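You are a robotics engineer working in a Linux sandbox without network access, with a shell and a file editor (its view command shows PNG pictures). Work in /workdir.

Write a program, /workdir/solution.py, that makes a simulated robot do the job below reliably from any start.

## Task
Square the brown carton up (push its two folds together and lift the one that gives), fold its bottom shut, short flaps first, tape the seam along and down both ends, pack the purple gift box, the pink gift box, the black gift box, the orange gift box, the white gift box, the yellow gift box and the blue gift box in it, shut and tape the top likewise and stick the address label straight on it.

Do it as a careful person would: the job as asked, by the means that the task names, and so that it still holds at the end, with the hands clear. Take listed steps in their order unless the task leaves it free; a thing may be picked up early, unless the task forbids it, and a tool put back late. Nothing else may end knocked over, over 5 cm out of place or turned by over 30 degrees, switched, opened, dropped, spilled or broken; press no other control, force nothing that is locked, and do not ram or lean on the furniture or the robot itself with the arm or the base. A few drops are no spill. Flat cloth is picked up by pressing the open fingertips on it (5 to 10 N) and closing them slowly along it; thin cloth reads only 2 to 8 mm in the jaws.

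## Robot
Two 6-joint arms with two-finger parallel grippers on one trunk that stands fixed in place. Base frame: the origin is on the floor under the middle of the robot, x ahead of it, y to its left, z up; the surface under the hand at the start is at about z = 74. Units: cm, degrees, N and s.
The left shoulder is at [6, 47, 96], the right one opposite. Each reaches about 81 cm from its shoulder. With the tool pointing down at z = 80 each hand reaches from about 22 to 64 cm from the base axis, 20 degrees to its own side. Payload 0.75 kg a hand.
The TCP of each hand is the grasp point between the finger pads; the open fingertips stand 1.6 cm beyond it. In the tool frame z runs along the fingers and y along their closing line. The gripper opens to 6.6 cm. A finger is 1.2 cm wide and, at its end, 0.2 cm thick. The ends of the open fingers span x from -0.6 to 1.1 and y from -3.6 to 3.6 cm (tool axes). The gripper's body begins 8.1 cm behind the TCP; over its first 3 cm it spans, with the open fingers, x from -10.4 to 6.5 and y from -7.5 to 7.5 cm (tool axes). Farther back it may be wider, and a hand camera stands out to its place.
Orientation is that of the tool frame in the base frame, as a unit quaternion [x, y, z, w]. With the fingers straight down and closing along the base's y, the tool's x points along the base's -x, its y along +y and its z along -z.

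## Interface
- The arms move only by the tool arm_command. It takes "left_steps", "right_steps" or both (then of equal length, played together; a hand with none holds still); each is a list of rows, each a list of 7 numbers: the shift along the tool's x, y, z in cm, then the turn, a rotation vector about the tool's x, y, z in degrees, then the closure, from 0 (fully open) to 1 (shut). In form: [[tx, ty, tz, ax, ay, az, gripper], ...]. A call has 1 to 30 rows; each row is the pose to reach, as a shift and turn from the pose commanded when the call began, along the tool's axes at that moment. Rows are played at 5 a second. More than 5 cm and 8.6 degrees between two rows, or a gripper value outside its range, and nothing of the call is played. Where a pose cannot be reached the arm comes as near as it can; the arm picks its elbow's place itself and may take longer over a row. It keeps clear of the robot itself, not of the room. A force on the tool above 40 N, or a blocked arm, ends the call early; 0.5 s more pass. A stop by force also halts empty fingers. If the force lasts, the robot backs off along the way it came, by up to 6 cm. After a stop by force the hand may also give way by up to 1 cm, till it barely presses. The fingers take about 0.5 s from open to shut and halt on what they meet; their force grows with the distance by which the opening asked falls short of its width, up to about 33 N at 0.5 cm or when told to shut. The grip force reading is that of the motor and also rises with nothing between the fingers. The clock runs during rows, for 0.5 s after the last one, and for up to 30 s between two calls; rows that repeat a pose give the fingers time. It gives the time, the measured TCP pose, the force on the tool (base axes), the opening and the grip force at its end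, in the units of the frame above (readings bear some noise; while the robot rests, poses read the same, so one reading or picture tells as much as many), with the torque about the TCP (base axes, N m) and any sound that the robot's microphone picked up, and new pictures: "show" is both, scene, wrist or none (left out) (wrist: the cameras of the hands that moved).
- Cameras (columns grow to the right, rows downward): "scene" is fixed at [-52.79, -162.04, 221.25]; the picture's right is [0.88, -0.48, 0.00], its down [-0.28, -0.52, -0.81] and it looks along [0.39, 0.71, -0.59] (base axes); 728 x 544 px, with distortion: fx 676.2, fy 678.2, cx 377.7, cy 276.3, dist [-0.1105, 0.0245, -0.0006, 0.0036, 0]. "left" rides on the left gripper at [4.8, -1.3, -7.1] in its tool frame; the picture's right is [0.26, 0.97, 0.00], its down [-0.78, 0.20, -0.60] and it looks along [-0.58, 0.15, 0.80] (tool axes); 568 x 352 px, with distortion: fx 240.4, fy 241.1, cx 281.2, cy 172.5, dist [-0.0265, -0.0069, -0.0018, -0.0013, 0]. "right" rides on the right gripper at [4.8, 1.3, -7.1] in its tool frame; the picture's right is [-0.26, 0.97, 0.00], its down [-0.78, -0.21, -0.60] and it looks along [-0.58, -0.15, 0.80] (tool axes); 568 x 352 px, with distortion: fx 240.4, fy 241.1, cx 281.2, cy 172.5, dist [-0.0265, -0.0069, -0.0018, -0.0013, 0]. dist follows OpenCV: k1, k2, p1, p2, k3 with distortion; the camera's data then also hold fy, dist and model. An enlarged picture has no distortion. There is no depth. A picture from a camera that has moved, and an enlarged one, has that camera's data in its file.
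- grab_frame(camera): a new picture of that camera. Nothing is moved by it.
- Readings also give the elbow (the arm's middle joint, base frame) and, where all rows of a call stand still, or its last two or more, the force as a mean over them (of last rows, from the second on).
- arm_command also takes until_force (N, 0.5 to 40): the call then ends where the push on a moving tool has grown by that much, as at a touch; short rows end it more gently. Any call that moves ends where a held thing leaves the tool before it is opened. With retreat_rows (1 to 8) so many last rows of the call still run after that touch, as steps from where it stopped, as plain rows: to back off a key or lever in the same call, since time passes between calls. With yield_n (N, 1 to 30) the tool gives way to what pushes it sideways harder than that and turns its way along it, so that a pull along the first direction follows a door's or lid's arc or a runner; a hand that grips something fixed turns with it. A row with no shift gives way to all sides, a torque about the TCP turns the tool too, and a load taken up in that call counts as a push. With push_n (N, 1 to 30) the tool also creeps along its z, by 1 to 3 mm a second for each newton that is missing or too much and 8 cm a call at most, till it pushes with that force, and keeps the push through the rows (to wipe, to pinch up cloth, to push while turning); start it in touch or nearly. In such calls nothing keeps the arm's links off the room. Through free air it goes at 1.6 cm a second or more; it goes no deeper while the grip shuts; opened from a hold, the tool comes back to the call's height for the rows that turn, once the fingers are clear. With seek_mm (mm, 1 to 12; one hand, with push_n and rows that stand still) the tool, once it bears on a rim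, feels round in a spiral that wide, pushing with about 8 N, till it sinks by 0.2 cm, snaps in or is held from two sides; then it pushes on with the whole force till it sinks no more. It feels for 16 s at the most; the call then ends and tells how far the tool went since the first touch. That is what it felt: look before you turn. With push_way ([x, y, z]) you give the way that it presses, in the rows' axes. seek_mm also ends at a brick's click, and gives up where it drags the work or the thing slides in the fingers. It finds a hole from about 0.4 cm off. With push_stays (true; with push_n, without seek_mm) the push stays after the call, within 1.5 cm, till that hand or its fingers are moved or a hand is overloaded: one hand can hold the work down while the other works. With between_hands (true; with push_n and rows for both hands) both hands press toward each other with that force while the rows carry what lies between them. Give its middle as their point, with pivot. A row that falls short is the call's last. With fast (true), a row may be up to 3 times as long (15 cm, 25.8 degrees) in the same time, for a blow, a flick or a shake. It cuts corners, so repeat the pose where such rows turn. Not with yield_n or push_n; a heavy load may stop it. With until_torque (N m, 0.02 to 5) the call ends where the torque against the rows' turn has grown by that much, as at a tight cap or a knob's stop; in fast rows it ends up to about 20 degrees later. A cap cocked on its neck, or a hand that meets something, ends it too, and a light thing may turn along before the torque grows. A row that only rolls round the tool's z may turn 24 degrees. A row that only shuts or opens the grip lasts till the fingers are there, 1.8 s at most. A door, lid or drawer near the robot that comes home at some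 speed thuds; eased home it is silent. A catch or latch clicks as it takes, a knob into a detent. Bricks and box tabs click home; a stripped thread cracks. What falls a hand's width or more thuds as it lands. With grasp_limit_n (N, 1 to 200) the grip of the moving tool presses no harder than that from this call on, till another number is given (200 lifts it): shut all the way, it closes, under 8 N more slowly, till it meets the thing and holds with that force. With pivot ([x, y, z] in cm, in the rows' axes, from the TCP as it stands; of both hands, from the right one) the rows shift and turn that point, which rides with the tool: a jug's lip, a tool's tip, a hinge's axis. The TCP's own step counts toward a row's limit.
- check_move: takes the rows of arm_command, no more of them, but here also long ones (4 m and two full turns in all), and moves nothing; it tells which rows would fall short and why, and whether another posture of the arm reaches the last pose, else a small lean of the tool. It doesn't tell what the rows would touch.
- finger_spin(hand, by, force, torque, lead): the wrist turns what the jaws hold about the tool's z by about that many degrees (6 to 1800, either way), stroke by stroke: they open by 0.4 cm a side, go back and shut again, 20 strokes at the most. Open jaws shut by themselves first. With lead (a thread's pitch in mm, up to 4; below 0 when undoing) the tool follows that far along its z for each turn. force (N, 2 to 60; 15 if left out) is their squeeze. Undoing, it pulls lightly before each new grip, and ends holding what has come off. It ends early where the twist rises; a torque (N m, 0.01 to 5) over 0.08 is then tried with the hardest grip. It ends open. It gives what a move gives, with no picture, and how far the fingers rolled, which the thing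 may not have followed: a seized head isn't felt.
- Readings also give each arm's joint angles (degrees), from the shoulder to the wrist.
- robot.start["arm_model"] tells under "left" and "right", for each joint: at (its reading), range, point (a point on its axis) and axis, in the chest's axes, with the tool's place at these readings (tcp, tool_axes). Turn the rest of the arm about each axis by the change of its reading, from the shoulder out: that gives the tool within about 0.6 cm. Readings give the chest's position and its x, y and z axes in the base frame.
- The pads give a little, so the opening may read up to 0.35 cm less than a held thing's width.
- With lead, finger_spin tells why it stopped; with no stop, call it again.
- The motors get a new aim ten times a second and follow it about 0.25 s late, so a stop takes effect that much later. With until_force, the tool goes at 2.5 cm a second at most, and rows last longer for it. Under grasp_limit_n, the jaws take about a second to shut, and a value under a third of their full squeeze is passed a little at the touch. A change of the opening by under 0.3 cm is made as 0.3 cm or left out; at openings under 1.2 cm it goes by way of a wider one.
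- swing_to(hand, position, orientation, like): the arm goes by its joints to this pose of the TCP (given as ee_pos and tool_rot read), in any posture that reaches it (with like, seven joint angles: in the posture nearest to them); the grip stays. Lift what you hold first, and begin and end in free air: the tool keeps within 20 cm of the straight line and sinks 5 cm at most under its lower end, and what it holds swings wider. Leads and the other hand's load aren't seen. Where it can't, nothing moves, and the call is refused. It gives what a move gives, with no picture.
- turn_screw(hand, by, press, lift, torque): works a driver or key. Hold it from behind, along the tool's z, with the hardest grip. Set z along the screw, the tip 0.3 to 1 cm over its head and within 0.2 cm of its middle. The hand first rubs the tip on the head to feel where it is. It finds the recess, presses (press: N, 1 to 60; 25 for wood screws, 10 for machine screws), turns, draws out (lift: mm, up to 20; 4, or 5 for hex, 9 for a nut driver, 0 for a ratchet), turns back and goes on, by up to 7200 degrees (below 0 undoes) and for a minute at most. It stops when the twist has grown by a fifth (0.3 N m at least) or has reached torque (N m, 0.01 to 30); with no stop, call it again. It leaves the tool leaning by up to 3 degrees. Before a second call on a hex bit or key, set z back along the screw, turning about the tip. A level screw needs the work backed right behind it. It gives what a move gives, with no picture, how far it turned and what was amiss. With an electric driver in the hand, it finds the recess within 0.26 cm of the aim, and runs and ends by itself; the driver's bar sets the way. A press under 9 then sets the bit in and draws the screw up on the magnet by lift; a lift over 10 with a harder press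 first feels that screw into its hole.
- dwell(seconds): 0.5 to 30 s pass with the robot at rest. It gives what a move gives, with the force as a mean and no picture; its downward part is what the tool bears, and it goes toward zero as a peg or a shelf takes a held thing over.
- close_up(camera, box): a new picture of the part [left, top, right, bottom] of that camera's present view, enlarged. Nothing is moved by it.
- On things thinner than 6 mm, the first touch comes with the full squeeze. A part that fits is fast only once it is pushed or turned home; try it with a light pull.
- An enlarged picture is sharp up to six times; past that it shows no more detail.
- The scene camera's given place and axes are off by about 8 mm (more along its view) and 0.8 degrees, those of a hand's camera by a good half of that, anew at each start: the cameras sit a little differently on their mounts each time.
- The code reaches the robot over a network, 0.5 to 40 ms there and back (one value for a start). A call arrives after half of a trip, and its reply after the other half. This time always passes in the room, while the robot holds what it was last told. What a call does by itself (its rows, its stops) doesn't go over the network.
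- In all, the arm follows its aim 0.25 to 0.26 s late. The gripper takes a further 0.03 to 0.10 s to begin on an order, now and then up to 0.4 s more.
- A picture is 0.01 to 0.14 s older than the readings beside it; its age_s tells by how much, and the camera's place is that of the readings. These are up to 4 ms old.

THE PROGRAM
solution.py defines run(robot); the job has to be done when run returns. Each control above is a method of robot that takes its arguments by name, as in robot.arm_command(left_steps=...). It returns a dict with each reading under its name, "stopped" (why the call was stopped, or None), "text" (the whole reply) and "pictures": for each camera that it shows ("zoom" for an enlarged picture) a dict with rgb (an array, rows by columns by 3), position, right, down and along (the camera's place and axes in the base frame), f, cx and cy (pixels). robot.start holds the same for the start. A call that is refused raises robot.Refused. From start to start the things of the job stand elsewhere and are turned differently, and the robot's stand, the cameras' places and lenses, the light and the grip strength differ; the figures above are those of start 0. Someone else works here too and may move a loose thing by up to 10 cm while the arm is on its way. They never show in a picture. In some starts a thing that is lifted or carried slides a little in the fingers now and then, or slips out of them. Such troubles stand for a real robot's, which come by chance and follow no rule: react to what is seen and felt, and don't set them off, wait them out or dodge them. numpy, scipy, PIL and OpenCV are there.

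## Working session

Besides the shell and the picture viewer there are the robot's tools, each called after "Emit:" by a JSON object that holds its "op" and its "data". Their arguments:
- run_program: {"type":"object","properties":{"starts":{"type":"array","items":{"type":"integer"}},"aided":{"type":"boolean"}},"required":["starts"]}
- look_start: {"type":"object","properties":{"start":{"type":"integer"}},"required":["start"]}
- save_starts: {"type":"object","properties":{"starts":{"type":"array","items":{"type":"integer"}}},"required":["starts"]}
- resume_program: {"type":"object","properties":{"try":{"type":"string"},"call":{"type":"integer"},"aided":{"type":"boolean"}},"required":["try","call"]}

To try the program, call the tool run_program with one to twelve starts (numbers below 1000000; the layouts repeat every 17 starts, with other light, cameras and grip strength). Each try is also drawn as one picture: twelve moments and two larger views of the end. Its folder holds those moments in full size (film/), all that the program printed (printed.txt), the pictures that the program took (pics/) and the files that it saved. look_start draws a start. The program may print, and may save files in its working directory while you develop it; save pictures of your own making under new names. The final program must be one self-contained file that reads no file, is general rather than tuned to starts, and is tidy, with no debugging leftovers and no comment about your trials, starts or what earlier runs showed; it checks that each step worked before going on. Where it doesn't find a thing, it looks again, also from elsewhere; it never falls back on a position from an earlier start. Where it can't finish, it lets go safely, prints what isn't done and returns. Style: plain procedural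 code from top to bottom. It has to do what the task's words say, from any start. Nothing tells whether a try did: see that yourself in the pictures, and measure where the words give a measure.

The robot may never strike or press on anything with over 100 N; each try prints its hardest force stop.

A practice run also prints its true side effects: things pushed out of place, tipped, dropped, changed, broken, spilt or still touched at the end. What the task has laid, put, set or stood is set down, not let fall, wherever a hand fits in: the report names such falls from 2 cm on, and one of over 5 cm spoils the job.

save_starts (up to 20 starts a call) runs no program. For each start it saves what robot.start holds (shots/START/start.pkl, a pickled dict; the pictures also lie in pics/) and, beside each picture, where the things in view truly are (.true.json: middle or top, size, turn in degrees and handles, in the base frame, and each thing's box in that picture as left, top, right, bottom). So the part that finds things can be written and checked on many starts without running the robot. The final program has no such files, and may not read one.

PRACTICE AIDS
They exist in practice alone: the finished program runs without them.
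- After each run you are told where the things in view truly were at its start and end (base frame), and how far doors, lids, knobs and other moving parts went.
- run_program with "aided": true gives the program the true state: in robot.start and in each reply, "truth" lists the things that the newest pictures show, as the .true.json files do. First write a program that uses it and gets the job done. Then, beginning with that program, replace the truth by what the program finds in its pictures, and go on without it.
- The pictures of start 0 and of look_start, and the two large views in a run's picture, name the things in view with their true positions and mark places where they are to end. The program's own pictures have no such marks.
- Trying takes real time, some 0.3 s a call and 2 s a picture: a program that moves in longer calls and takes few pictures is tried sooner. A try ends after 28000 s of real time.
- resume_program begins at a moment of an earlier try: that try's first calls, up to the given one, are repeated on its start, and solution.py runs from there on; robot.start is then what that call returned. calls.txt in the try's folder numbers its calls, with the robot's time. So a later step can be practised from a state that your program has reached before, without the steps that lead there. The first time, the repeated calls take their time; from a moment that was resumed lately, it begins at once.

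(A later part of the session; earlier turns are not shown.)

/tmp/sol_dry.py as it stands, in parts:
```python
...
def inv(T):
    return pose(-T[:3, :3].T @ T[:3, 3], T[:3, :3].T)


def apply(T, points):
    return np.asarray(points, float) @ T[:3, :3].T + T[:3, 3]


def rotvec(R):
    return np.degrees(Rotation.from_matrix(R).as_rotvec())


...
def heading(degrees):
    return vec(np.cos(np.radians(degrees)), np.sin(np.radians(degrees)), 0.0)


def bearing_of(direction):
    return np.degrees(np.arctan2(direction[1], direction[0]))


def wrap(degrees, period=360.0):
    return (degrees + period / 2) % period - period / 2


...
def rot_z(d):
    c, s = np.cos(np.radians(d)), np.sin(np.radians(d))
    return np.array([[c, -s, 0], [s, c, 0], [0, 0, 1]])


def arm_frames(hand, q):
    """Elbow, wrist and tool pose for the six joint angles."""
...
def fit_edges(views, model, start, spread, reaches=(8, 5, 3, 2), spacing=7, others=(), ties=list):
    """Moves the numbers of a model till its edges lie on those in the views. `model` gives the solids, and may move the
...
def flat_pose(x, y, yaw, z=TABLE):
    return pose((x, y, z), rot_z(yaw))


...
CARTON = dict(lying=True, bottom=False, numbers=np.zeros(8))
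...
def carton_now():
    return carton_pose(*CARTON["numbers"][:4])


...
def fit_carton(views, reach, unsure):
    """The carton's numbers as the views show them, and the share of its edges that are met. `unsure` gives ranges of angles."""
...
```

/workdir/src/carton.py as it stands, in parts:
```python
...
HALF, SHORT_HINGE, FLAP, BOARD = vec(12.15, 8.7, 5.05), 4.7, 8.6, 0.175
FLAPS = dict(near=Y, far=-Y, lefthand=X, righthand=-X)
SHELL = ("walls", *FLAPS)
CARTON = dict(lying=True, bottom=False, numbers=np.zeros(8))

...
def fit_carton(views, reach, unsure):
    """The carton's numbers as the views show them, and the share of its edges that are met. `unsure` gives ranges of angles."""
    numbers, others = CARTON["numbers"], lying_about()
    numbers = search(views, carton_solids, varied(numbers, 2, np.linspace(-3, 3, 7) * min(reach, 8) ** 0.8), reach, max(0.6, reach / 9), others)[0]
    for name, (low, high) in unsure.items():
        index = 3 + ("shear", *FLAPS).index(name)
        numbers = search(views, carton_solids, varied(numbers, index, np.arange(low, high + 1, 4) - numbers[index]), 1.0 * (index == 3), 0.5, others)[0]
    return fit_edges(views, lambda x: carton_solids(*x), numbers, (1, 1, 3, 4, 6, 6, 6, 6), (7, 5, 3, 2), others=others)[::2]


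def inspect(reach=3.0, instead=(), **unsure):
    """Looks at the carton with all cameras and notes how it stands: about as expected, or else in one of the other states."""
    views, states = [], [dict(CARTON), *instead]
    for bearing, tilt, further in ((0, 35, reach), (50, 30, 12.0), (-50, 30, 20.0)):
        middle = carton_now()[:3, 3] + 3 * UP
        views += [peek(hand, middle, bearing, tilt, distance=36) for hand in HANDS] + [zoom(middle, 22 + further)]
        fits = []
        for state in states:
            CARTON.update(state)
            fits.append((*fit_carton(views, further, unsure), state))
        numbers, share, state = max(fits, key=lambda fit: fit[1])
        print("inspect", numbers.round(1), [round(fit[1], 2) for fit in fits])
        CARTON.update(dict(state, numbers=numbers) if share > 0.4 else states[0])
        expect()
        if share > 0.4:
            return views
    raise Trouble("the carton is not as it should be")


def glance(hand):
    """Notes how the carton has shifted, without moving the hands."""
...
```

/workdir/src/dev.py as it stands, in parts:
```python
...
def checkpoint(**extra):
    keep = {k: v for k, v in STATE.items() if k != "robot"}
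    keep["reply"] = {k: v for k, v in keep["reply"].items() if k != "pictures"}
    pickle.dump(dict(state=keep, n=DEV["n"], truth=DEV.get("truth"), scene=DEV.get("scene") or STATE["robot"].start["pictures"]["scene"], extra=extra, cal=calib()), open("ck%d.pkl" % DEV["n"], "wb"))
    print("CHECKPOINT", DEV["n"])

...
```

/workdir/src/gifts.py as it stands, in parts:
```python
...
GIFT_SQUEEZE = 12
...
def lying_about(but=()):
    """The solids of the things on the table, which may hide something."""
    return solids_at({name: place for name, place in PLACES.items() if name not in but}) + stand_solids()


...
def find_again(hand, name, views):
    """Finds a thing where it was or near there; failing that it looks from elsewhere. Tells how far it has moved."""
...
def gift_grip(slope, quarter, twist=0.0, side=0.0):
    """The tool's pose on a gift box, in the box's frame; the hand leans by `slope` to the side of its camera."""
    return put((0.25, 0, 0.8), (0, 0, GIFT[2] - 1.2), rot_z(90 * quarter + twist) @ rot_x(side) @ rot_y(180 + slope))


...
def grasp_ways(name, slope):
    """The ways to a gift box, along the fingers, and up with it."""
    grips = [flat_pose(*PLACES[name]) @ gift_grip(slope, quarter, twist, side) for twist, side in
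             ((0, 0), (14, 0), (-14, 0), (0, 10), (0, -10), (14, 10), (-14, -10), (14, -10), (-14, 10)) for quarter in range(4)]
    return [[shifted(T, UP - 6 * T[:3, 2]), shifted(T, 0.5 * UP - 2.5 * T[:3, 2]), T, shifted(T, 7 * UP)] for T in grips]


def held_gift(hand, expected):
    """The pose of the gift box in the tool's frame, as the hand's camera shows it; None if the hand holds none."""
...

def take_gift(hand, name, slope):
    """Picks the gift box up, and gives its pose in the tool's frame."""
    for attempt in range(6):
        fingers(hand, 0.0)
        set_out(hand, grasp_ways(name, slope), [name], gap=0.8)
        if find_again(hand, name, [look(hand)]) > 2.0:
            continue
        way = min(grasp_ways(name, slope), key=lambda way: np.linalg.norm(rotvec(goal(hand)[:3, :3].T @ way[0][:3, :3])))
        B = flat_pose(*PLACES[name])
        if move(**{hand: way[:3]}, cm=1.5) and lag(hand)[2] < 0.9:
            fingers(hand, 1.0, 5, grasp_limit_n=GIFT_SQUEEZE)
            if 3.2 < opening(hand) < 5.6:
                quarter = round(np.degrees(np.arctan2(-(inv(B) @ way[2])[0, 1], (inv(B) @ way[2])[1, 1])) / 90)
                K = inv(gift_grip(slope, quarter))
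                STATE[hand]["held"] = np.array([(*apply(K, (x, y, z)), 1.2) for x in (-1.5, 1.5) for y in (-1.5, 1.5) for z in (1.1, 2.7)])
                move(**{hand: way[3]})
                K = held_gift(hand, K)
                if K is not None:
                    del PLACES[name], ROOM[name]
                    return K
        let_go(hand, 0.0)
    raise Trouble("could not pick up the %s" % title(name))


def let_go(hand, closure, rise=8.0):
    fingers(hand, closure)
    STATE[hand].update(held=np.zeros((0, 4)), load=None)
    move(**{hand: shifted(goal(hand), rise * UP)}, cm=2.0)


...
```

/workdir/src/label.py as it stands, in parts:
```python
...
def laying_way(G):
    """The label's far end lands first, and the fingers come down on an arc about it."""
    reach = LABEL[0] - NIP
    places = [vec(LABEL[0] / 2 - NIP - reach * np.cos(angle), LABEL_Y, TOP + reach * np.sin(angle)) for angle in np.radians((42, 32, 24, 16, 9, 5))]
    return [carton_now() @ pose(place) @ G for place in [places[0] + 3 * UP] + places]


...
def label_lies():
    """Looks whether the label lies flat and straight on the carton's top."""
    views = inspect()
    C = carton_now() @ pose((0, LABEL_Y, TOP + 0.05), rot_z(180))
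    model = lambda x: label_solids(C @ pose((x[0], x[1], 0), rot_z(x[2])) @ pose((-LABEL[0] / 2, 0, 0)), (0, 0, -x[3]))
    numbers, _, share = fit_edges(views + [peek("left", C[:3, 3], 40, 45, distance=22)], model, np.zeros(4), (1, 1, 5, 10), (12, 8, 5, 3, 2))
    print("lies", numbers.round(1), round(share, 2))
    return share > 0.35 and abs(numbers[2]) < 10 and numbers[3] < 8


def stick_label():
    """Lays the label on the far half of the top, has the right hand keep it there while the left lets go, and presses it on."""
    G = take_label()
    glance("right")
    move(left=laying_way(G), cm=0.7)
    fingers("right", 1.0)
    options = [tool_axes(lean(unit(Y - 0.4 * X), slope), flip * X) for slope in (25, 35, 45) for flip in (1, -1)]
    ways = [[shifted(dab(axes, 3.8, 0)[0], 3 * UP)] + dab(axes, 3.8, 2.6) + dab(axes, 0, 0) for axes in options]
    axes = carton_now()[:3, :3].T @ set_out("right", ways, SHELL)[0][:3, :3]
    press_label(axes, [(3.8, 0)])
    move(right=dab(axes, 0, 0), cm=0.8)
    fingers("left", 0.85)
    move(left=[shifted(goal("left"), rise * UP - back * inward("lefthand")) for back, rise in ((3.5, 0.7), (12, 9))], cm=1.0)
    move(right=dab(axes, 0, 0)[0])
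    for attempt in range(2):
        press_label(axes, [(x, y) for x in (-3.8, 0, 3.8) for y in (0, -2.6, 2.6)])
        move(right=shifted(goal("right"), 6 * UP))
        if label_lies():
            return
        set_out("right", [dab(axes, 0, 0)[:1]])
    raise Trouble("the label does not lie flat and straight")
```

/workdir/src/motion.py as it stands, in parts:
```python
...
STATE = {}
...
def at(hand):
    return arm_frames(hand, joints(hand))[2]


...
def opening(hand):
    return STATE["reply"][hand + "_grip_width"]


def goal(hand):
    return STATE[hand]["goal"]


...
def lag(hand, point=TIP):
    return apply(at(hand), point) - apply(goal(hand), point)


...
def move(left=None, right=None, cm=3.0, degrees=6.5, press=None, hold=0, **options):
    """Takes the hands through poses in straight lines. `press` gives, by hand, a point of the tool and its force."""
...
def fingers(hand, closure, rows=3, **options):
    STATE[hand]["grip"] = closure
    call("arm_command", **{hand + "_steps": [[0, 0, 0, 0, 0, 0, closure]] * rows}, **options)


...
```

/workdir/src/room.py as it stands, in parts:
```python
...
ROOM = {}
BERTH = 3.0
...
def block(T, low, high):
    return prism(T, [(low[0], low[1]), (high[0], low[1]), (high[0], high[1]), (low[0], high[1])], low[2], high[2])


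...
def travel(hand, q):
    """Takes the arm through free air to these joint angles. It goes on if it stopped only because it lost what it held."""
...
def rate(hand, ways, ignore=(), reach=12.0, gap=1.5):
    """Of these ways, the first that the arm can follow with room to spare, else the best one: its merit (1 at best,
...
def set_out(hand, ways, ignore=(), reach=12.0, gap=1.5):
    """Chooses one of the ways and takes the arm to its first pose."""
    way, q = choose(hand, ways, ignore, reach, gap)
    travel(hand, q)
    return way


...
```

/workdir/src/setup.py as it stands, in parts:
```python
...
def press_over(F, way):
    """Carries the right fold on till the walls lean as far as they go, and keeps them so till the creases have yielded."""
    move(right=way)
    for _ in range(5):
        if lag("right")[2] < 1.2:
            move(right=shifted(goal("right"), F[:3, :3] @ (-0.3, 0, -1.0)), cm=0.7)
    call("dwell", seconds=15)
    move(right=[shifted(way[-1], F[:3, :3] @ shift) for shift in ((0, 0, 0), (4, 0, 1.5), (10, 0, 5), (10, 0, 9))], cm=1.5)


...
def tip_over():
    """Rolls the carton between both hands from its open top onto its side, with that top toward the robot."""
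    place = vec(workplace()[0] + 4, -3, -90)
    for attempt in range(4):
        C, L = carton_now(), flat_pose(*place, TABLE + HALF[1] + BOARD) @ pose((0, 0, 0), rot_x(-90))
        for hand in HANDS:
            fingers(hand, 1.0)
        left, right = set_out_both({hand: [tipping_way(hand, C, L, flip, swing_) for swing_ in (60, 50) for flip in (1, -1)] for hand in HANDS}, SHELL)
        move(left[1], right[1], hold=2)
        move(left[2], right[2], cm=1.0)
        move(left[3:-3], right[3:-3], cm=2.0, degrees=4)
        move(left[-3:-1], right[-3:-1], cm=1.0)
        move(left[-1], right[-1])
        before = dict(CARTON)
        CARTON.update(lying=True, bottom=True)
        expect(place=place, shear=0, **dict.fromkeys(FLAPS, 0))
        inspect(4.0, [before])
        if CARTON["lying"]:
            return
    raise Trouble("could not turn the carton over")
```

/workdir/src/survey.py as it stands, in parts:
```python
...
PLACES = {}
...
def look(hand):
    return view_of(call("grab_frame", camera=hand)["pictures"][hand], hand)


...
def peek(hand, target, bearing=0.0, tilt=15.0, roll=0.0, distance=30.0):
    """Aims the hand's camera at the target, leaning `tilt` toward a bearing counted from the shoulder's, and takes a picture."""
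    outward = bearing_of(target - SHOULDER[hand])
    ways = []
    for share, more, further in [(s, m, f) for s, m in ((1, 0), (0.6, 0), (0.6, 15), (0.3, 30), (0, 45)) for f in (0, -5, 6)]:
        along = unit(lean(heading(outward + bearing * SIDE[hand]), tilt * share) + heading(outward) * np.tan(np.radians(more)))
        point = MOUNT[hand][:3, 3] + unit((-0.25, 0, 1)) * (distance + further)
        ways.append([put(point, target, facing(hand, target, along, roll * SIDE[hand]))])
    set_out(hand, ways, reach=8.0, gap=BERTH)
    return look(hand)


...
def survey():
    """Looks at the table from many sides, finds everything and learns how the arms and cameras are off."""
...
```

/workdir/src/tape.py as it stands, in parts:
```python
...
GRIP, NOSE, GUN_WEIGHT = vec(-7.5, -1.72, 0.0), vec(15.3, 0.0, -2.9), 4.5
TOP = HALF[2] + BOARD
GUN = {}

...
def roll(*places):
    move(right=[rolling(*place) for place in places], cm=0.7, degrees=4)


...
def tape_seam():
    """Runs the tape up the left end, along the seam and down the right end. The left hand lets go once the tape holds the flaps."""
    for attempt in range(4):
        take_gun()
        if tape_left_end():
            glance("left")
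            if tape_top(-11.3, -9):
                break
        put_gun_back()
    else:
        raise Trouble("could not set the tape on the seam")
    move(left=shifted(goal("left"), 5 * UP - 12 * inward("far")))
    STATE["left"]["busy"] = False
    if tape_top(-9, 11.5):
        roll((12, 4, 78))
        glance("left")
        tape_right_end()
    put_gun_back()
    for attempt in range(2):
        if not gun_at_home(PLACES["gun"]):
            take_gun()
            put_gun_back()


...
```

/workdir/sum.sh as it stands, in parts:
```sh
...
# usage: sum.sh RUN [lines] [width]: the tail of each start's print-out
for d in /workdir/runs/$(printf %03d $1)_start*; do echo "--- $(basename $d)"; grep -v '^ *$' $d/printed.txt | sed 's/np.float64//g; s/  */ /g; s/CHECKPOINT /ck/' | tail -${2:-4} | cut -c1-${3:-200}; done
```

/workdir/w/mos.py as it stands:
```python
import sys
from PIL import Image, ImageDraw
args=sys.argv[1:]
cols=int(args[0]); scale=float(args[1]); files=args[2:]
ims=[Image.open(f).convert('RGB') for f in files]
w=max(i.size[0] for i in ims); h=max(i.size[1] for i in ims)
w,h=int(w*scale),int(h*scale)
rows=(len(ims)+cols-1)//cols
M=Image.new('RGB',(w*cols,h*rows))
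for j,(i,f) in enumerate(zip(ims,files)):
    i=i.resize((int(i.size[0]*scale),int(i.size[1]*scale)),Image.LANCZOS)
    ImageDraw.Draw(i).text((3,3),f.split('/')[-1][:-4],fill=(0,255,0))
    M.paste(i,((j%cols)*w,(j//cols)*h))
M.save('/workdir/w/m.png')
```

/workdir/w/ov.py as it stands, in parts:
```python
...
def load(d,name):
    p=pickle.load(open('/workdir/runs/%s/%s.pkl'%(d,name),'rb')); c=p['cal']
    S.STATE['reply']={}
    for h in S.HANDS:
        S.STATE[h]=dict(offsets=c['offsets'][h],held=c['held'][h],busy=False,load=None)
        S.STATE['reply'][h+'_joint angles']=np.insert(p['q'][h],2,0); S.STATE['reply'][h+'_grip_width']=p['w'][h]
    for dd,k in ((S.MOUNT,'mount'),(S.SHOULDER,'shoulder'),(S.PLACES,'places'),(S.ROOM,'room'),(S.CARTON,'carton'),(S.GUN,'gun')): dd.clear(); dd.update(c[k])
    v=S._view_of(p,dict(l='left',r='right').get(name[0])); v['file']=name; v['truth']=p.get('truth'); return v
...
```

View /workdir/w/m.png

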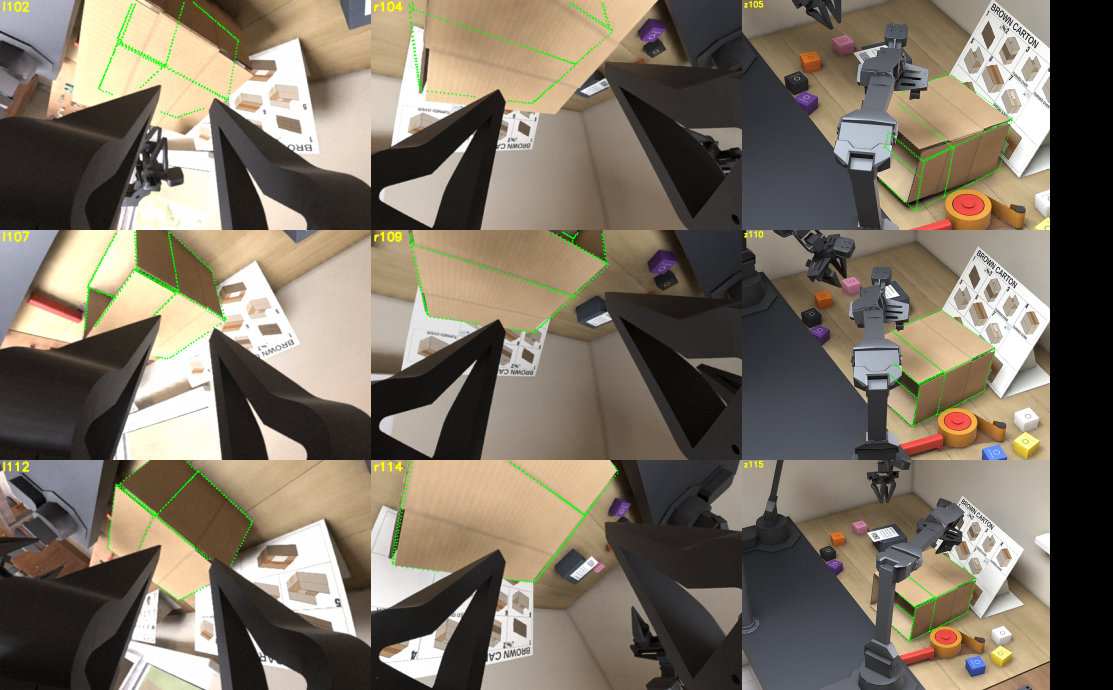

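```bash
cd /workdir; python3 w/mos.py 2 0.8 runs/103_start0/z105.png runs/103_start0/l102.png; python3 - <<'E'
import pickle
for n in ('l102','r104','z105','l107'):
    t=pickle.load(open('/workdir/runs/103_start0/%s.pkl'%n,'rb')).get('truth')
    t=t['things'] if isinstance(t,dict) else t
    print(n,[(x['name'].replace('brown carton',''),x.get('now'),x.get('centre'),x.get('yaw'),x.get('tilt')) for x in t if 'carton' in x['name'] and 'flap' not in x['name']])
E
```

```text
l102 [('', None, [36.3, -7.6, 78.8], -78.0, 23), (' inside', None, None, -78.0, None), (' back wall', 97.4, [35.3, -3.2, 95.5], None, None), (' right wall', 82.6, [38.1, -16.4, 91.8], None, None)]
r104 [('', None, [36.8, -10.0, 74.3], -85.0, 1), (' inside', None, None, -85.0, None), (' back wall', 97.2, [36.7, -12.1, 91.6], None, None), (' right wall', 82.8, [37.7, -23.2, 82.9], None, None)]
z105 [('', None, [40.3, -10.3, 74.4], -83.0, 3), (' inside', None, None, -83.0, None), (' back wall', 98.5, [41.4, -12.7, 91.6], None, None), (' right wall', 81.5, [42.2, -23.6, 83.0], None, None)]
l107 [('', None, [41.0, -10.4, 74.2], -83.0, 0), (' inside', None, None, -83.0, None), (' back wall', 99.3, [41.3, -13.1, 91.3], None, None), (' right wall', 80.7, [42.7, -23.9, 82.7], None, None)]
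```

View /workdir/w/m.png

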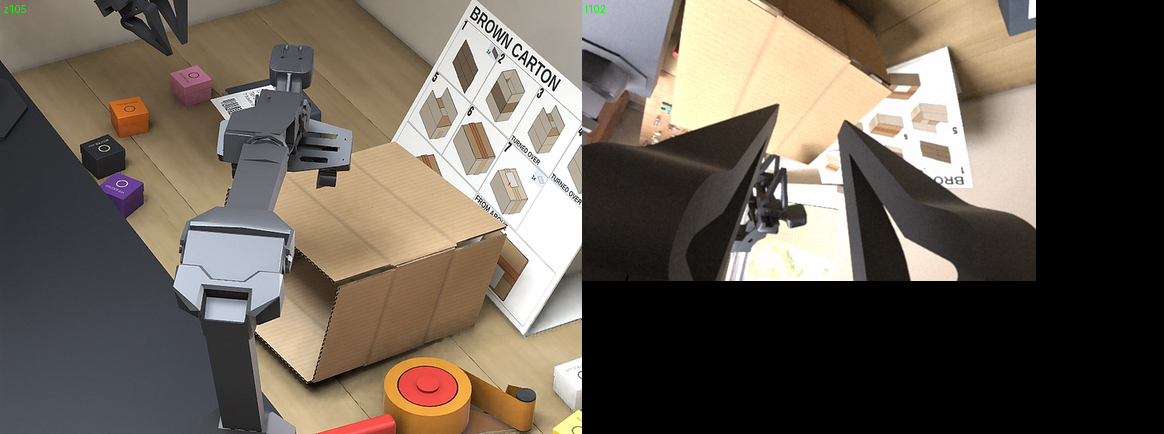

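```bash
cd /workdir; cat > w/lg.py <<'E'
import pickle,sys,numpy as np
sys.path.insert(0,'/workdir'); import solution as S
np.set_printoptions(precision=1,suppress=True,linewidth=200)
d,a,b=sys.argv[1],int(sys.argv[2]),int(sys.argv[3])
L={}
for h,q,aim,act,sl,F,T,n,load in pickle.load(open('/workdir/runs/%s/log.pkl'%d,'rb')):
    P=S.apply(S.arm_frames(h,act)[2],S.TIP); L.setdefault(n,[]).append('%s %s lag %s F %s q %s'%(h[0],P,P-S.apply(S.arm_frames(h,q)[2],S.TIP),np.round(F).astype(int),q.round().astype(int)))
for line in open('/workdir/runs/%s/calls.txt'%d):
    w=line.split()
    if w and w[0].isdigit() and a<=int(w[0])<=b: print(w[0],w[1],w[3][:5],' '.join(w[4:])[:80],' | '.join(L.get(int(w[0]),[])).replace('  ',' '))
E
python3 w/lg.py 103_start2 427 458; ls runs/103_start2/film | tail -3; python3 w/mos.py 2 0.8 runs/103_start2/z426.png runs/103_start2/s459.png 2>&1 | tail -1; ls runs/103_start2/*.png | grep -E "4[2-9][0-9]"
```

```text
427 684.7 arm_c  
428 689.4 arm_c  
429 690.6 swing  
430 692.9 swing  
431 699.5 arm_c  
432 701.8 arm_c  
433 712.3 dwell  
434 715.4 arm_c  r [43.1 -6.2 92.8] lag [ 0.1 0.3 -0.1] F [ 1 0 -3] q [ 40 42 51 21 88 -58]
435 717.4 arm_c  l [34.6 5.4 83.7] lag [ 0.6 -0.6 2.2] F [-4 6 23] q [ 50 25 106 32 27 -70]
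436 726.0 swing  
437 727.8 swing  
438 729.7 swing  
439 730.6 swing  
440 735.9 arm_c  
441 736.7 swing  
442 737.4 swing  
443 738.9 arm_c  l [31.5 8.9 95.6] lag [ 0. -0.3 -0.3] F [ 1 0 -4] q [ 50  5 105 19 46 -54]
444 741.9 swing  
445 743.1 swing  
446 744.5 swing  
447 751.0 arm_c  
448 752.1 arm_c  l [36.8 3.6 83.4] lag [1.8 1.1 0.6] F [10 8 8] q [43 47 67 37 75 69]
449 753.6 arm_c  
450 755.2 arm_c  
451 756.5 swing  
452 761.1 arm_c  l [39.3 -5.8 85.5] lag [1.3 0. 2.8] F [-1 10 23] q [46 46 75 60 46 84]
453 762.6 arm_c  r [22.8 -8.7 93.6] lag [ 0.1 -0.1 -0.3] F [ 1 5 -2] q [ 85 -1 135 86 -38 -57]
454 764.1 arm_c  
455 765.8 swing  
456 767.6 swing  
457 768.3 swing  
458 769.1 swing  
09_537s.png
10_667s.png
11_769s.png
runs/103_start2/l423.png
runs/103_start2/r421.png
runs/103_start2/r425.png
runs/103_start2/s459.png
runs/103_start2/z426.png
```

```bash
cd /workdir; python3 w/lg.py 103_start11 366 386; ls runs/103_start11/*.png | grep -E "3[6-9][0-9]" | xargs -n1 basename | tr '\n' ' '; python3 - <<'E'
import pickle,glob
for f in sorted(glob.glob('/workdir/runs/103_start11/[rlz]3[6-9]*.pkl'),key=lambda f:f[-7:]):
    p=pickle.load(open(f,'rb')); t=p.get('truth'); t=t['things'] if isinstance(t,dict) else t
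    print(f[-8:-4],p['w']['right'],[(x.get('centre'),x.get('yaw'),x.get('tilt')) for x in t if 'yellow gift' in x['name']], p['cal']['places'].get('yellow'))
E
```

```text
366 606.8 swing  
367 608.4 swing  
368 608.4 grab_  
369 610.3 arm_c  r [ 72.9 -36.7 76. ] lag [-0.1 -0.1 0.1] F [-11 -1  2] q [ 8 60 52 4 36 12]
370 612.6 arm_c  
371 614.7 arm_c  
372 615.4 swing  
373 616.1 swing  
374 617.6 arm_c  
375 618.9 arm_c  r [ 73.1 -36.3 90.9] lag [0.1 0.1 0.1] F [ 1 0 -4] q [ 8 50 43 3 56 14]
376 620.0 arm_c  
377 621.3 swing  
378 621.3 grab_  
379 623.2 arm_c  r [ 73.2 -36.3 76. ] lag [ 0.  0.2 -0. ] F [-11 -1  2] q [ 7 61 51 7 38 7]
380 625.7 arm_c  
381 627.0 arm_c  r [ 73.2 -36.4 83. ] lag [-0.1 0.1 0. ] F [ 1 0 -3] q [ 7 54 49 6 45 8]
382 627.0 grab_  
383 629.6 swing  
384 630.3 swing  
385 631.0 swing  
386 634.4 swing  
r362.png r368.png r378.png r382.png r388.png r391.png r394.png s395.png z392.png r362 5.91 [([72.6, -36.1, 75.9], 73.0, 0)] [ 72.34643014 -36.85018078  71.52476741]
r368 6.59 [([72.6, -36.1, 75.9], 73.0, 0)] [ 72.34643014 -36.85018078  71.52476741]
r378 6.59 [([73.0, -36.0, 75.9], 89.0, 0)] [ 72.45548777 -36.7779406   72.22913763]
r382 5.05 [([72.9, -35.9, 82.9], 89.0, 1)] [ 72.74259758 -36.77351087  -1.15141696]
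r388 0.0 [([69.3, -18.6, 76.5], 168.0, 88)] [ 72.34643014 -36.85018078  71.52476741]
r391 0.0 [([69.3, -18.6, 76.5], 168.0, 88)] [ 72.34643014 -36.85018078  71.52476741]
z392 0.0 [([69.3, -18.6, 76.5], 168.0, 88)] [ 72.34643014 -36.85018078  71.52476741]
r394 0.0 [([69.3, -18.6, 76.5], 168.0, 88)] [ 72.34643014 -36.85018078  71.52476741]
```

```bash
cd /workdir; ls runs/103_start11/r3[0-6]*.png | xargs -n1 basename | tr '\n' ' '; python3 w/mos.py 3 0.65 runs/103_start11/r378.png runs/103_start11/r382.png runs/103_start11/r352.png 2>&1 | tail -1; python3 - <<'E'
import pickle,sys,numpy as np
sys.path.insert(0,'/workdir/w'); from ov import *
np.set_printoptions(precision=1,suppress=True,linewidth=200)
import glob
for f in sorted(glob.glob('/workdir/runs/103_start*/[rl][0-9]*.pkl')):
    p=pickle.load(open(f,'rb')); h=dict(l='left',r='right')[f[-8]]
    if not 4<p['w'][h]<5.5: continue
    t=p.get('truth'); t=t['things'] if isinstance(t,dict) else t
    v=load(f.split('/')[-2],f[-8:-4]); T=S.at(h)
    g=[(x['name'][:6],S.apply(S.inv(T),x['centre']),x.get('tilt')) for x in t if 'gift' in x['name'] and np.linalg.norm(x['centre']-T[:3,3])<5]
    if g and ('start11' in f or 'start3' in f): print(f.split('/')[-2][4:],f[-8:-4],p['w'][h],g,'slope',round(np.degrees(np.arccos(-T[2,2]))))
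E
```

```text
r348.png r352.png r356.png r362.png r368.png start11 l055 5.03 [('black ', array([ 0.1, -0.6,  1.4]), 0)] slope 10
start11 l059 5.03 [('black ', array([ 0.6, -0.7,  1.4]), 10)] slope 2
start11 l271 4.9 [('purple', array([0.8, 0.3, 1.4]), 0)] slope 0
start11 l275 4.9 [('purple', array([0.4, 0.1, 1.2]), 21)] slope 20
start11 l291 4.9 [('pink g', array([0.3, 0.3, 1.4]), 0)] slope 15
start11 l294 4.9 [('pink g', array([0.2, 0.1, 1.1]), 29)] slope 14
start11 l313 4.9 [('black ', array([1.2, 0.4, 1.2]), 0)] slope 15
start11 l317 4.9 [('black ', array([0.5, 0.2, 1.5]), 30)] slope 31
start11 l333 4.9 [('orange', array([-0. ,  0.6,  1.2]), 0)] slope 0
start11 l337 4.9 [('orange', array([0. , 0.2, 1.4]), 30)] slope 30
start11 r352 4.9 [('white ', array([-0.2,  0.6,  1.6]), 0)] slope 0
start11 r356 4.9 [('white ', array([0.4, 0.2, 2. ]), 34)] slope 34
start11 r382 5.05 [('yellow', array([0.5, 0.6, 1.6]), 1)] slope 31
start3 l055 4.9 [('pink g', array([-0.1,  0.3,  1.5]), 0)] slope 0
start3 l058 4.9 [('pink g', array([0.3, 0.4, 1.5]), 2)] slope 3
start3 l074 4.9 [('black ', array([-0.3,  0.3,  1.5]), 0)] slope 0
start3 l077 4.9 [('black ', array([0.1, 0.5, 1.6]), 2)] slope 2
start3 l283 4.9 [('purple', array([0.1, 0.2, 1.6]), 0)] slope 0
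start3 l286 4.9 [('purple', array([0.3, 0.5, 1.5]), 24)] slope 24
start3 l302 4.9 [('pink g', array([0.2, 0.4, 1.4]), 0)] slope 15
start3 l305 4.9 [('pink g', array([0.2, 0.5, 1.1]), 34)] slope 19
start3 l321 4.9 [('black ', array([0.5, 0.5, 1.5]), 0)] slope 15
start3 l324 4.9 [('black ', array([-0.2, -0.1,  1.3]), 30)] slope 31
start3 l340 4.9 [('orange', array([0.3, 0.4, 1.5]), 0)] slope 0
start3 l343 4.9 [('orange', array([-0.3,  0. ,  1.1]), 30)] slope 30
start3 r358 4.9 [('white ', array([-0.3,  0. ,  1.3]), 0)] slope 0
start3 r361 4.9 [('white ', array([0.4, 0.4, 1.5]), 23)] slope 23
start3 r377 4.9 [('yellow', array([-0.4, -0.4,  1.2]), 0)] slope 15
start3 r380 4.9 [('yellow', array([0.1, 0.3, 1.5]), 21)] slope 29
```

View /workdir/w/m.png

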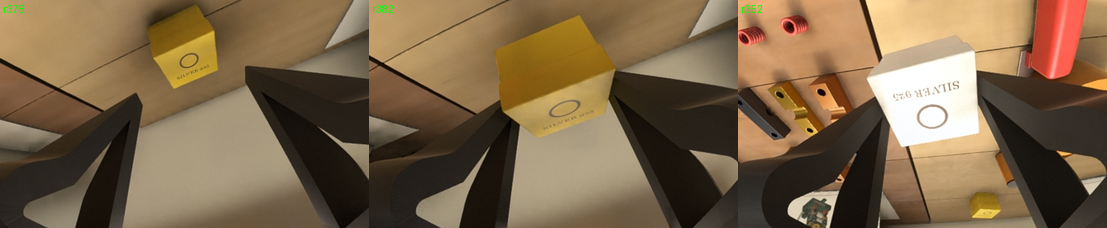

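```bash
cd /workdir; ls runs/103_start9/*.png | xargs -n1 basename | grep -E "(5[5-9]|6[0-9])[0-9]" | sort -k1.2 | tr '\n' ' '; python3 - <<'E'
import pickle,sys,numpy as np,glob
sys.path.insert(0,'/workdir/w'); from ov import *
np.set_printoptions(precision=1,suppress=True,linewidth=200)
for d,lo in (('103_start9',540),('103_start1',520)):
  for f in sorted(glob.glob('/workdir/runs/%s/[rlz][0-9]*.pkl'%d),key=lambda f:f[-7:]):
    if int(f[-7:-4])<lo: continue
    v=load(d,f[-8:-4]); t=v['truth']; t=t['things'] if isinstance(t,dict) else t
    C=S.inv(S.carton_now()); lab=[(S.apply(C,x['centre']),round(S.wrap(x['yaw']-S.CARTON['numbers'][2]))) for x in t if x['name']=='address label' and x['centre'][1]<15]
    c=[(S.apply(C,x['centre']),x['yaw']) for x in t if x['name']=='brown carton']
    if lab and f[-8]=='z': print(d[4:],f[-8:-4],S.CARTON['numbers'][:3],'label',lab,'front wall',c,'left tip',S.apply(C@S.at('left'),S.TIP))
E
python3 w/lg.py 103_start9 556 575 | cut -c1-150
```

```text
l576.png r578.png z579.png l581.png l613.png r615.png z616.png l618.png s621.png start9 z579 [ 38.2  -1.4 -51.6] label [(array([-0.2,  4.3,  5.3]), -91)] front wall [(array([-0.5,  6.8, -0. ]), -50.0)] left tip [-18.4   3.2  22. ]
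start9 z616 [ 36.4  -2.7 -50.7] label [(array([-0.1,  6.7,  5.3]), -92)] front wall [(array([-0.3,  9.2, -0. ]), -50.0)] left tip [-18.3   4.1  22. ]
start1 z521 [ 36.   -3.5 -52.7] label [(array([ 1.2,  3.7, 12.5]), -89)] front wall [(array([-0.6,  8.7, -0. ]), -53.0)] left tip [-1.6  3.6 14.8]
start1 z523 [ 36.   -3.5 -52.7] label [(array([ 1.2,  3.7, 12.5]), -89)] front wall [(array([-0.6,  8.7, -0. ]), -53.0)] left tip [-1.6  3.6 14.8]
start1 z566 [ 37.6  -2.2 -52.7] label [(array([-0.9,  5.2,  5.3]), -85)] front wall [(array([-1.2,  8.2, -0. ]), -49.0)] left tip [-18.9   2.6  22.7]
556 923.9 arm_c  r [41.3 0.9 85.3] lag [-0. -0.1 -0.4] F [2 3 2] q [52 37 74 5 44 9]
557 925.5 arm_c  r [41.5 1.2 84.9] lag [0.2 0.2 1. ] F [-1 -2 11] q [52 39 75 5 41 9]
558 926.6 arm_c  r [41.4 0.9 87.4] lag [ 0. -0.1 -0.3] F [-1 0 -3] q [52 36 73 5 47 10]
559 927.5 arm_c  r [39.4 -0.5 85.9] lag [0.1 0.1 0.3] F [1 1 3] q [53 32 83 5 40 10]
560 929.0 arm_c  r [39.4 -0.3 84.8] lag [0.1 0.3 0.9] F [-1 -2 11] q [53 34 84 5 37 10]
561 930.0 arm_c  r [39.2 -0.7 87.4] lag [-0.1 -0.1 -0.2] F [ 0 0 -4] q [53 31 81 4 43 10]
562 931.1 arm_c  r [43.2 2.4 85.4] lag [-0.2 -0.3 -0.3] F [-4 -4 1] q [52 42 65 5 48 9]
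563 932.6 arm_c  r [43.7 2.8 84.8] lag [0.3 0.2 1. ] F [ 0 0 12] q [52 44 66 5 46 9]
564 933.9 arm_c  r [43.5 2.5 87.4] lag [ 0.1 -0.2 -0.3] F [ 0 0 -4] q [52 41 63 5 51 9]
565 935.0 arm_c  r [43.7 -2. 85.7] lag [ 0. -0. 0.] F [1 2 2] q [48 36 77 7 43 4]
566 936.5 arm_c  r [43.9 -1.7 84.9] lag [0.2 0.3 1.1] F [-1 -1 10] q [48 37 78 8 41 3]
567 937.4 arm_c  r [43.7 -1.9 87.4] lag [-0. -0. -0.2] F [-1 0 -4] q [48 34 76 7 46 4]
568 938.4 arm_c  r [41.7 -3.5 85.6] lag [ 0. 0. -0.] F [1 1 2] q [49 31 85 8 39 4]
569 939.9 arm_c  r [41.9 -3.3 84.8] lag [0.2 0.3 1. ] F [ 0 -1 12] q [49 33 86 8 37 3]
570 940.8 arm_c  r [41.6 -3.5 87.3] lag [-0.1 0. -0.3] F [-1 -1 -4] q [49 29 84 7 42 4]
571 942.0 arm_c  r [45.5 -0.6 85. ] lag [-0.2 -0.3 -0.6] F [-6 -7 1] q [48 41 68 7 47 4]
572 943.5 arm_c  r [46. -0.1 84.9] lag [0.3 0.2 1. ] F [-4 -4 10] q [48 42 69 7 45 3]
573 944.6 arm_c  r [45.9 -0.5 87.4] lag [ 0.1 -0.1 -0.3] F [ 0 -1 -4] q [48 39 66 7 50 4]
574 945.5 arm_c  r [46. -0.4 93.5] lag [ 0.3 -0.1 -0.1] F [-1 -1 -4] q [48 37 59 6 60 5]
575 948.4 swing  
```

```bash
cd /workdir; grep -h -E "glance|inspect|^==" runs/103_start1/printed.txt runs/103_start9/printed.txt | sed 's/np.float64//g; s/  */ /g; s/CHECKPOINT /ck/' | grep -A4 -E "== (4|9|10)" | cut -c1-60 | tr '\n' '|'; cat > /tmp/a.py <<'E'
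import sys,glob; sys.path.insert(0,'/workdir/w'); from ov import *
np.set_printoptions(precision=1,suppress=True,linewidth=200)
def true_centre(v):
    t=v['truth']; t=t['things'] if isinstance(t,dict) else t
    c=[x for x in t if x['name']=='brown carton']
    return c and (np.array(c[0]['centre'])-8.7*S.heading(c[0]['yaw']+90)*np.sign(np.dot(S.heading(c[0]['yaw']+90),np.array(c[0]['centre'])-S.carton_now()[:3,3])))[:2]
_la=S.lying_about
for d in ('103_start1','103_start9'):
    fs=sorted(glob.glob('/workdir/runs/%s/[rlz][0-9]*.pkl'%d),key=lambda f:f[-7:]); names=[f[-8:-4] for f in fs]
    for a,b,c in zip(names,names[1:],names[2:]+['z999']):
        if b[0]=='z' and a[0]!='z' and int(b[1:])==int(a[1:])+1 and int(a[1:])>100:
            V=[load(d,a),load(d,b)]
            if min(S.CARTON['numbers'][4:6])<80 or S.CARTON['lying']: continue
            out=[]
            for occ in (0,1):
                S.lying_about=lambda but=():_la(but)+[S.block(S.carton_now(),(-13,-2.4,S.TOP),(13,2.4,S.TOP+0.2))]*occ
                n,sh=S.fit_carton(V,3.0,{}); tc=true_centre(V[1]); out.append((S.rot_z(-n[2])[:2,:2]@(n[:2]-tc) if len(tc) else n[:2],round(float(sh),2)))
            print(d[4:],a,*out)
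E
python3 /tmp/a.py
```

```text
== 4 fold_long_flaps t=271 ck147|glance [ 36.6 -1.7 -51.9 2.2 91.5 90.4 101.3 103.7] 0.69|glance [ 36.7 -1.7 -51.8 2.2 89.4 90.9 101.1 103.2] 0.54|inspect [ 36.6 -2. -49.5 2.2 89.5 88.7 101.7 103.5] [(0.55)]|== 5 tape_shut t=367 ck216|--|== 9 fold_top_flaps t=773 ck437|glance [ 36. -3.3 -51.1 -2.5 91.1 90.2 97.3 94.9] 0.67|glance [ 36.1 -3.3 -50.6 -2.4 83.4 92.5 97.7 95.9] 0.53|inspect [ 36. -3.5 -52.7 -2.1 82.2 82.8 98. 95.6] [(0.55)]|== 10 tape_shut t=873 ck508|glance [ 37.6 -2.2 -52.7 -1.9 84.3 87.4 98. 95.6] 0.49|inspect [ 37.2 -2.4 -49.3 -1.9 79.5 79.7 98. 95.1] [(0.44)]|== 11 stick_label t=951 ck568|== 0 lay_ready t=157 ck104|--|== 4 fold_long_flaps t=294 ck171|glance [ 36.8 -2.3 -50.7 2.2 91.7 90.5 106.5 105. ] 0.75|glance [ 36.8 -2.4 -51.3 2.3 91. 90. 106.3 105.8] 0.42|inspect [ 36.9 -2.7 -49. 3. 89.8 91. 106.1 105.5] [(0.49)]|== 5 tape_shut t=397 ck244|--|== 9 fold_top_flaps t=767 ck447|glance [ 35.9 -2.4 -49.4 -3.3 89.3 90.5 98. 95.3] 0.65|glance [ 36.3 -2.5 -49.3 -2. 90.6 89.7 98. 96.3] 0.45|inspect [ 36.3 -2.9 -51.4 -1.1 89.6 91.2 97.9 96.2] [(0.51)]|== 10 tape_shut t=867 ck518|glance [ 38.2 -1.4 -51.6 -2.3 92.9 95.7 98.1 96.2] 0.39|inspect [ 36.4 -2.7 -50.7 -2.1 90.5 92.5 98.7 96.3] [(0.44)]|inspect [ 36.4 -2.6 -50.7 -2.3 91. 92.1 99.1 96.5] [(0.48)]|start1 r150 (array([ 0.5, -0. ]), 0.93) (array([0.8, 0. ]), 0.88)
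start1 l158 (array([0.6, 0.1]), 0.67) (array([0.6, 0.3]), 0.69)
start1 l164 (array([0.5, 0.3]), 0.66) (array([0.6, 0.3]), 0.7)
start1 l169 (array([0.5, 0.2]), 0.7) (array([0.6, 0.3]), 0.74)
start1 l171 (array([0.5, 0.2]), 0.69) (array([0.6, 0.2]), 0.61)
start1 l185 (array([0.6, 0.2]), 0.54) (array([0.6, 0.2]), 0.65)
start1 l195 (array([0.6, 0. ]), 0.58) (array([ 0.6, -0. ]), 0.49)
start1 l200 (array([0.4, 0.1]), 0.54) (array([0.5, 0.1]), 0.64)
start1 r208 (array([0.5, 0. ]), 0.9) (array([ 0.6, -0. ]), 0.78)
start1 r213 (array([0.5, 0.1]), 0.58) (array([0.6, 0.1]), 0.68)
start1 r440 (array([0.6, 0.1]), 0.81) (array([0.6, 0.1]), 0.81)
start1 l448 (array([0.5, 0.2]), 0.65) (array([0.5, 0.1]), 0.57)
start1 l454 (array([0.5, 0.3]), 0.79) (array([0.6, 0.3]), 0.62)
start1 l459 (array([0.5, 0.3]), 0.78) (array([0.6, 0.3]), 0.73)
start1 l461 (array([0.5, 0.2]), 0.67) (array([0.5, 0.1]), 0.62)
start1 l475 (array([0.4, 0.2]), 0.53) (array([0.4, 0.2]), 0.61)
start1 l485 (array([ 0.5, -0. ]), 0.55) (array([ 0.5, -0. ]), 0.63)
start1 l490 (array([0.6, 0. ]), 0.48) (array([0.6, 0. ]), 0.52)
start1 r500 (array([ 0.9, -0. ]), 0.83) (array([ 0.9, -0. ]), 0.83)
start1 r505 (array([0.6, 0. ]), 0.61) (array([0.6, 0. ]), 0.63)
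start1 l512 (array([2.3, 1.8]), 0.63) (array([2.3, 1.8]), 0.63)
start1 r520 (array([0.5, 2.4]), 0.56) (array([0.5, 2.4]), 0.55)
start1 r522 (array([0.6, 2. ]), 0.49) (array([0.6, 2. ]), 0.5)
start1 r565 (array([ 0.5, -0. ]), 0.53) (array([ 0.5, -0. ]), 0.53)
start9 r175 (array([ 0.7, -0.5]), 0.53) (array([ 0.7, -0.5]), 0.53)
start9 l183 (array([ 0.5, -0.7]), 0.64) (array([ 0.5, -0.7]), 0.54)
start9 l189 (array([ 0.5, -0.6]), 0.67) (array([ 0.5, -0.7]), 0.57)
start9 l194 (array([ 0.3, -0.6]), 0.77) (array([ 0.3, -0.6]), 0.62)
start9 l196 (array([ 0.3, -0.6]), 0.75) (array([ 0.4, -0.6]), 0.62)
start9 l210 (array([ 0.4, -0.7]), 0.42) (array([ 0.4, -0.7]), 0.57)
start9 l220 (array([ 0.6, -0.5]), 0.47) (array([ 0. , -0.6]), 0.56)
start9 l225 (array([ 0.4, -0.6]), 0.52) (array([ 0.3, -0.5]), 0.61)
start9 r233 (array([-0.3, -0.5]), 0.45) (array([-0.3, -0.5]), 0.45)
start9 r239 (array([ 0.4, -0.5]), 0.5) (array([ 0.4, -0.5]), 0.6)
start9 r450 (array([ 0.1, -0.4]), 0.69) (array([ 0.3, -0.4]), 0.73)
start9 l458 (array([-0. , -0.5]), 0.68) (array([-0.1, -0.6]), 0.62)
start9 l464 (array([ 0.4, -0.4]), 0.75) (array([ 0.6, -0.5]), 0.67)
start9 l469 (array([-0. , -0.5]), 0.66) (array([-0. , -0.5]), 0.63)
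start9 l471 (array([-0. , -0.5]), 0.65) (array([ 0. , -0.5]), 0.61)
start9 l485 (array([ 0.3, -0.5]), 0.45) (array([ 0.4, -0.5]), 0.55)
start9 l494 (array([ 0.1, -0.4]), 0.45) (array([ 0.1, -0.4]), 0.53)
start9 l499 (array([ 0.4, -0.5]), 0.52) (array([ 0.4, -0.5]), 0.64)
start9 r508 (array([36.2, -2.8]), 0.69) (array([36.3, -2.8]), 0.72)
start9 r513 (array([ 0.4, -0.5]), 0.49) (array([ 0.4, -0.5]), 0.7)
start9 l522 (array([-1.1, -3. ]), 0.0) (array([-1.1, -3. ]), 0.0)
start9 r533 (array([0.1, 1.9]), 0.43) (array([ 0.4, -0.6]), 0.6)
start9 r535 (array([0.4, 1.9]), 0.39) (array([ 0.5, -0.5]), 0.58)
start9 r578 (array([ 0.2, -0.4]), 0.47) (array([ 0.2, -0.4]), 0.53)
start9 r615 (array([ 0.2, -0.4]), 0.49) (array([ 0.2, -0.4]), 0.69)
```

```bash
cd /workdir; python3 - <<'E'
def sub(p,a,b,n=1):
    s=open(p).read(); assert a in s,(p,a); open(p,'w').write(s.replace(a,b))
def between(p,a,b,new):
    s=open(p).read(); i=s.index(a); j=s.index(b,i) if b else len(s); open(p,'w').write(s[:i]+new+s[j:])
sub('src/carton.py','''CARTON = dict(lying=True, bottom=False, numbers=np.zeros(8))''','''CARTON = dict(lying=True, bottom=False, taped=False, numbers=np.zeros(8))''')
sub('src/carton.py','''    numbers, others = CARTON["numbers"], lying_about()
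''','''    numbers, others = CARTON["numbers"], lying_about() + [block(carton_now(), (-13, -2.4, TOP), (13, 2.4, TOP + 0.2))] * CARTON["taped"]
''')
sub('src/carton.py','''FLAPS = dict(''','''TOP = HALF[2] + BOARD
FLAPS = dict(''')
sub('src/tape.py','TOP = HALF[2] + BOARD\n','')
sub('src/carton.py','''    views, states = [], [dict(CARTON), *instead]
''','''    states = [dict(CARTON), *instead]
''')
sub('src/carton.py','views += [peek(hand, middle','views = [peek(hand, middle')
sub('src/setup.py','CARTON.update(lying=True, bottom=True)','CARTON.update(lying=True, bottom=True, taped=False)')
sub('src/setup.py','if lag("right")[2] < 1.2:','if lag("right")[2] < 0.7:')
sub('src/setup.py','((0, 0, 0), (4, 0, 1.5), (10, 0, 5), (10, 0, 9))','((0, 0, 0), (4, 0, 2), (9, 0, 6), (12, 0, 10))')
sub('src/tape.py','''        roll((12, 4, 78))
''','''        roll((12, 4, 78))
        CARTON["taped"] = True
''')
sub('src/label.py','''    glance("right")
    move(left=laying_way(G), cm=0.7)''','''    move(left=laying_way(G), cm=0.7)''')
sub('src/label.py','''    numbers, _, share = fit_edges(views + [peek("left", C[:3, 3], 40, 45, distance=22)], model, np.zeros(4), (1, 1, 5, 10), (12, 8, 5, 3, 2))
''','''    views.append(peek("left", C[:3, 3], 40, 45, distance=22))
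    fits = [fit_edges(views, model, (x, y, 0, 0), (1, 1, 5, 10), (12, 8, 5, 3, 2)) for x in (0, -1.5, 1.5) for y in (0, -1.5, 1.5)]
    numbers, _, share = max(fits, key=lambda fit: fit[2])
''')
sub('src/survey.py','''    set_out(hand, ways, reach=8.0, gap=BERTH)
    return look(hand)''','''    merit, _, _, q = rate(hand, ways, reach=8.0, gap=BERTH)
    if merit > 0:
        travel(hand, q)
    return look(hand)''')
sub('src/survey.py','''from the shoulder's, and takes a picture."""''','''from the shoulder's, if it can, and takes a picture."""''')
between('src/gifts.py','def take_gift(','def let_go(','''def take_gift(hand, name, slope):
    """Picks the gift box up, and gives its pose in the tool's frame; None if it has been moved or does not come along."""
    fingers(hand, 0.0)
    set_out(hand, grasp_ways(name, slope), [name], gap=0.8)
    if find_again(hand, name, [look(hand)]) > 2.0:
        return None
    way = min(grasp_ways(name, slope), key=lambda way: np.linalg.norm(rotvec(goal(hand)[:3, :3].T @ way[0][:3, :3])))
    grip = inv(flat_pose(*PLACES[name])) @ way[2]
    if move(**{hand: way[:3]}, cm=1.5) and lag(hand)[2] < 0.9:
        fingers(hand, 1.0, 5, grasp_limit_n=GIFT_SQUEEZE)
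        K = inv(gift_grip(slope, round(bearing_of(grip[:, 1]) / 90) - 1))
        if 3.2 < opening(hand) < 5.6 and move(**{hand: way[3]}):
            STATE[hand]["held"] = np.array([(*apply(K, (x, y, z)), 1.2) for x in (-1.5, 1.5) for y in (-1.5, 1.5) for z in (1.1, 2.7)])
            del ROOM[name]
            return held_gift(hand, K)
    let_go(hand, 0.0)
    find_again(hand, name, [look(hand)])
    return None


''')
E
grep -n "PLACES" src/gifts.py src/pack.py | cut -c1-170
```

```text
src/gifts.py:11:    return solids_at({name: place for name, place in PLACES.items() if name not in but}) + stand_solids()
src/gifts.py:26:    was, carton = PLACES[name], sum((ROOM.get(part, []) for part in SHELL), [])
src/gifts.py:31:            near = [gift for gift in GIFTS if gift in PLACES and np.hypot(*(PLACES[gift] - was)[:2]) < reach + 3]
src/gifts.py:38:            return np.hypot(*(PLACES[name] - was)[:2])
src/gifts.py:57:    grips = [flat_pose(*PLACES[name]) @ gift_grip(slope, quarter, twist, side) for twist, side in
src/gifts.py:80:    grip = inv(flat_pose(*PLACES[name])) @ way[2]
src/gifts.py:133:    cost = np.linalg.norm(spots[:, :2] - PLACES[name][:2], axis=1) + 3 * np.maximum(out - 46, 0) - 3 * np.minimum(room, 7)
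src/gifts.py:139:    hand = HANDS[int(PLACES[name][1] < -0.8)]
src/pack.py:48:    hand = HANDS[int(PLACES[name][1] < -0.8)]
src/pack.py:72:        place = PLACES[name]
```

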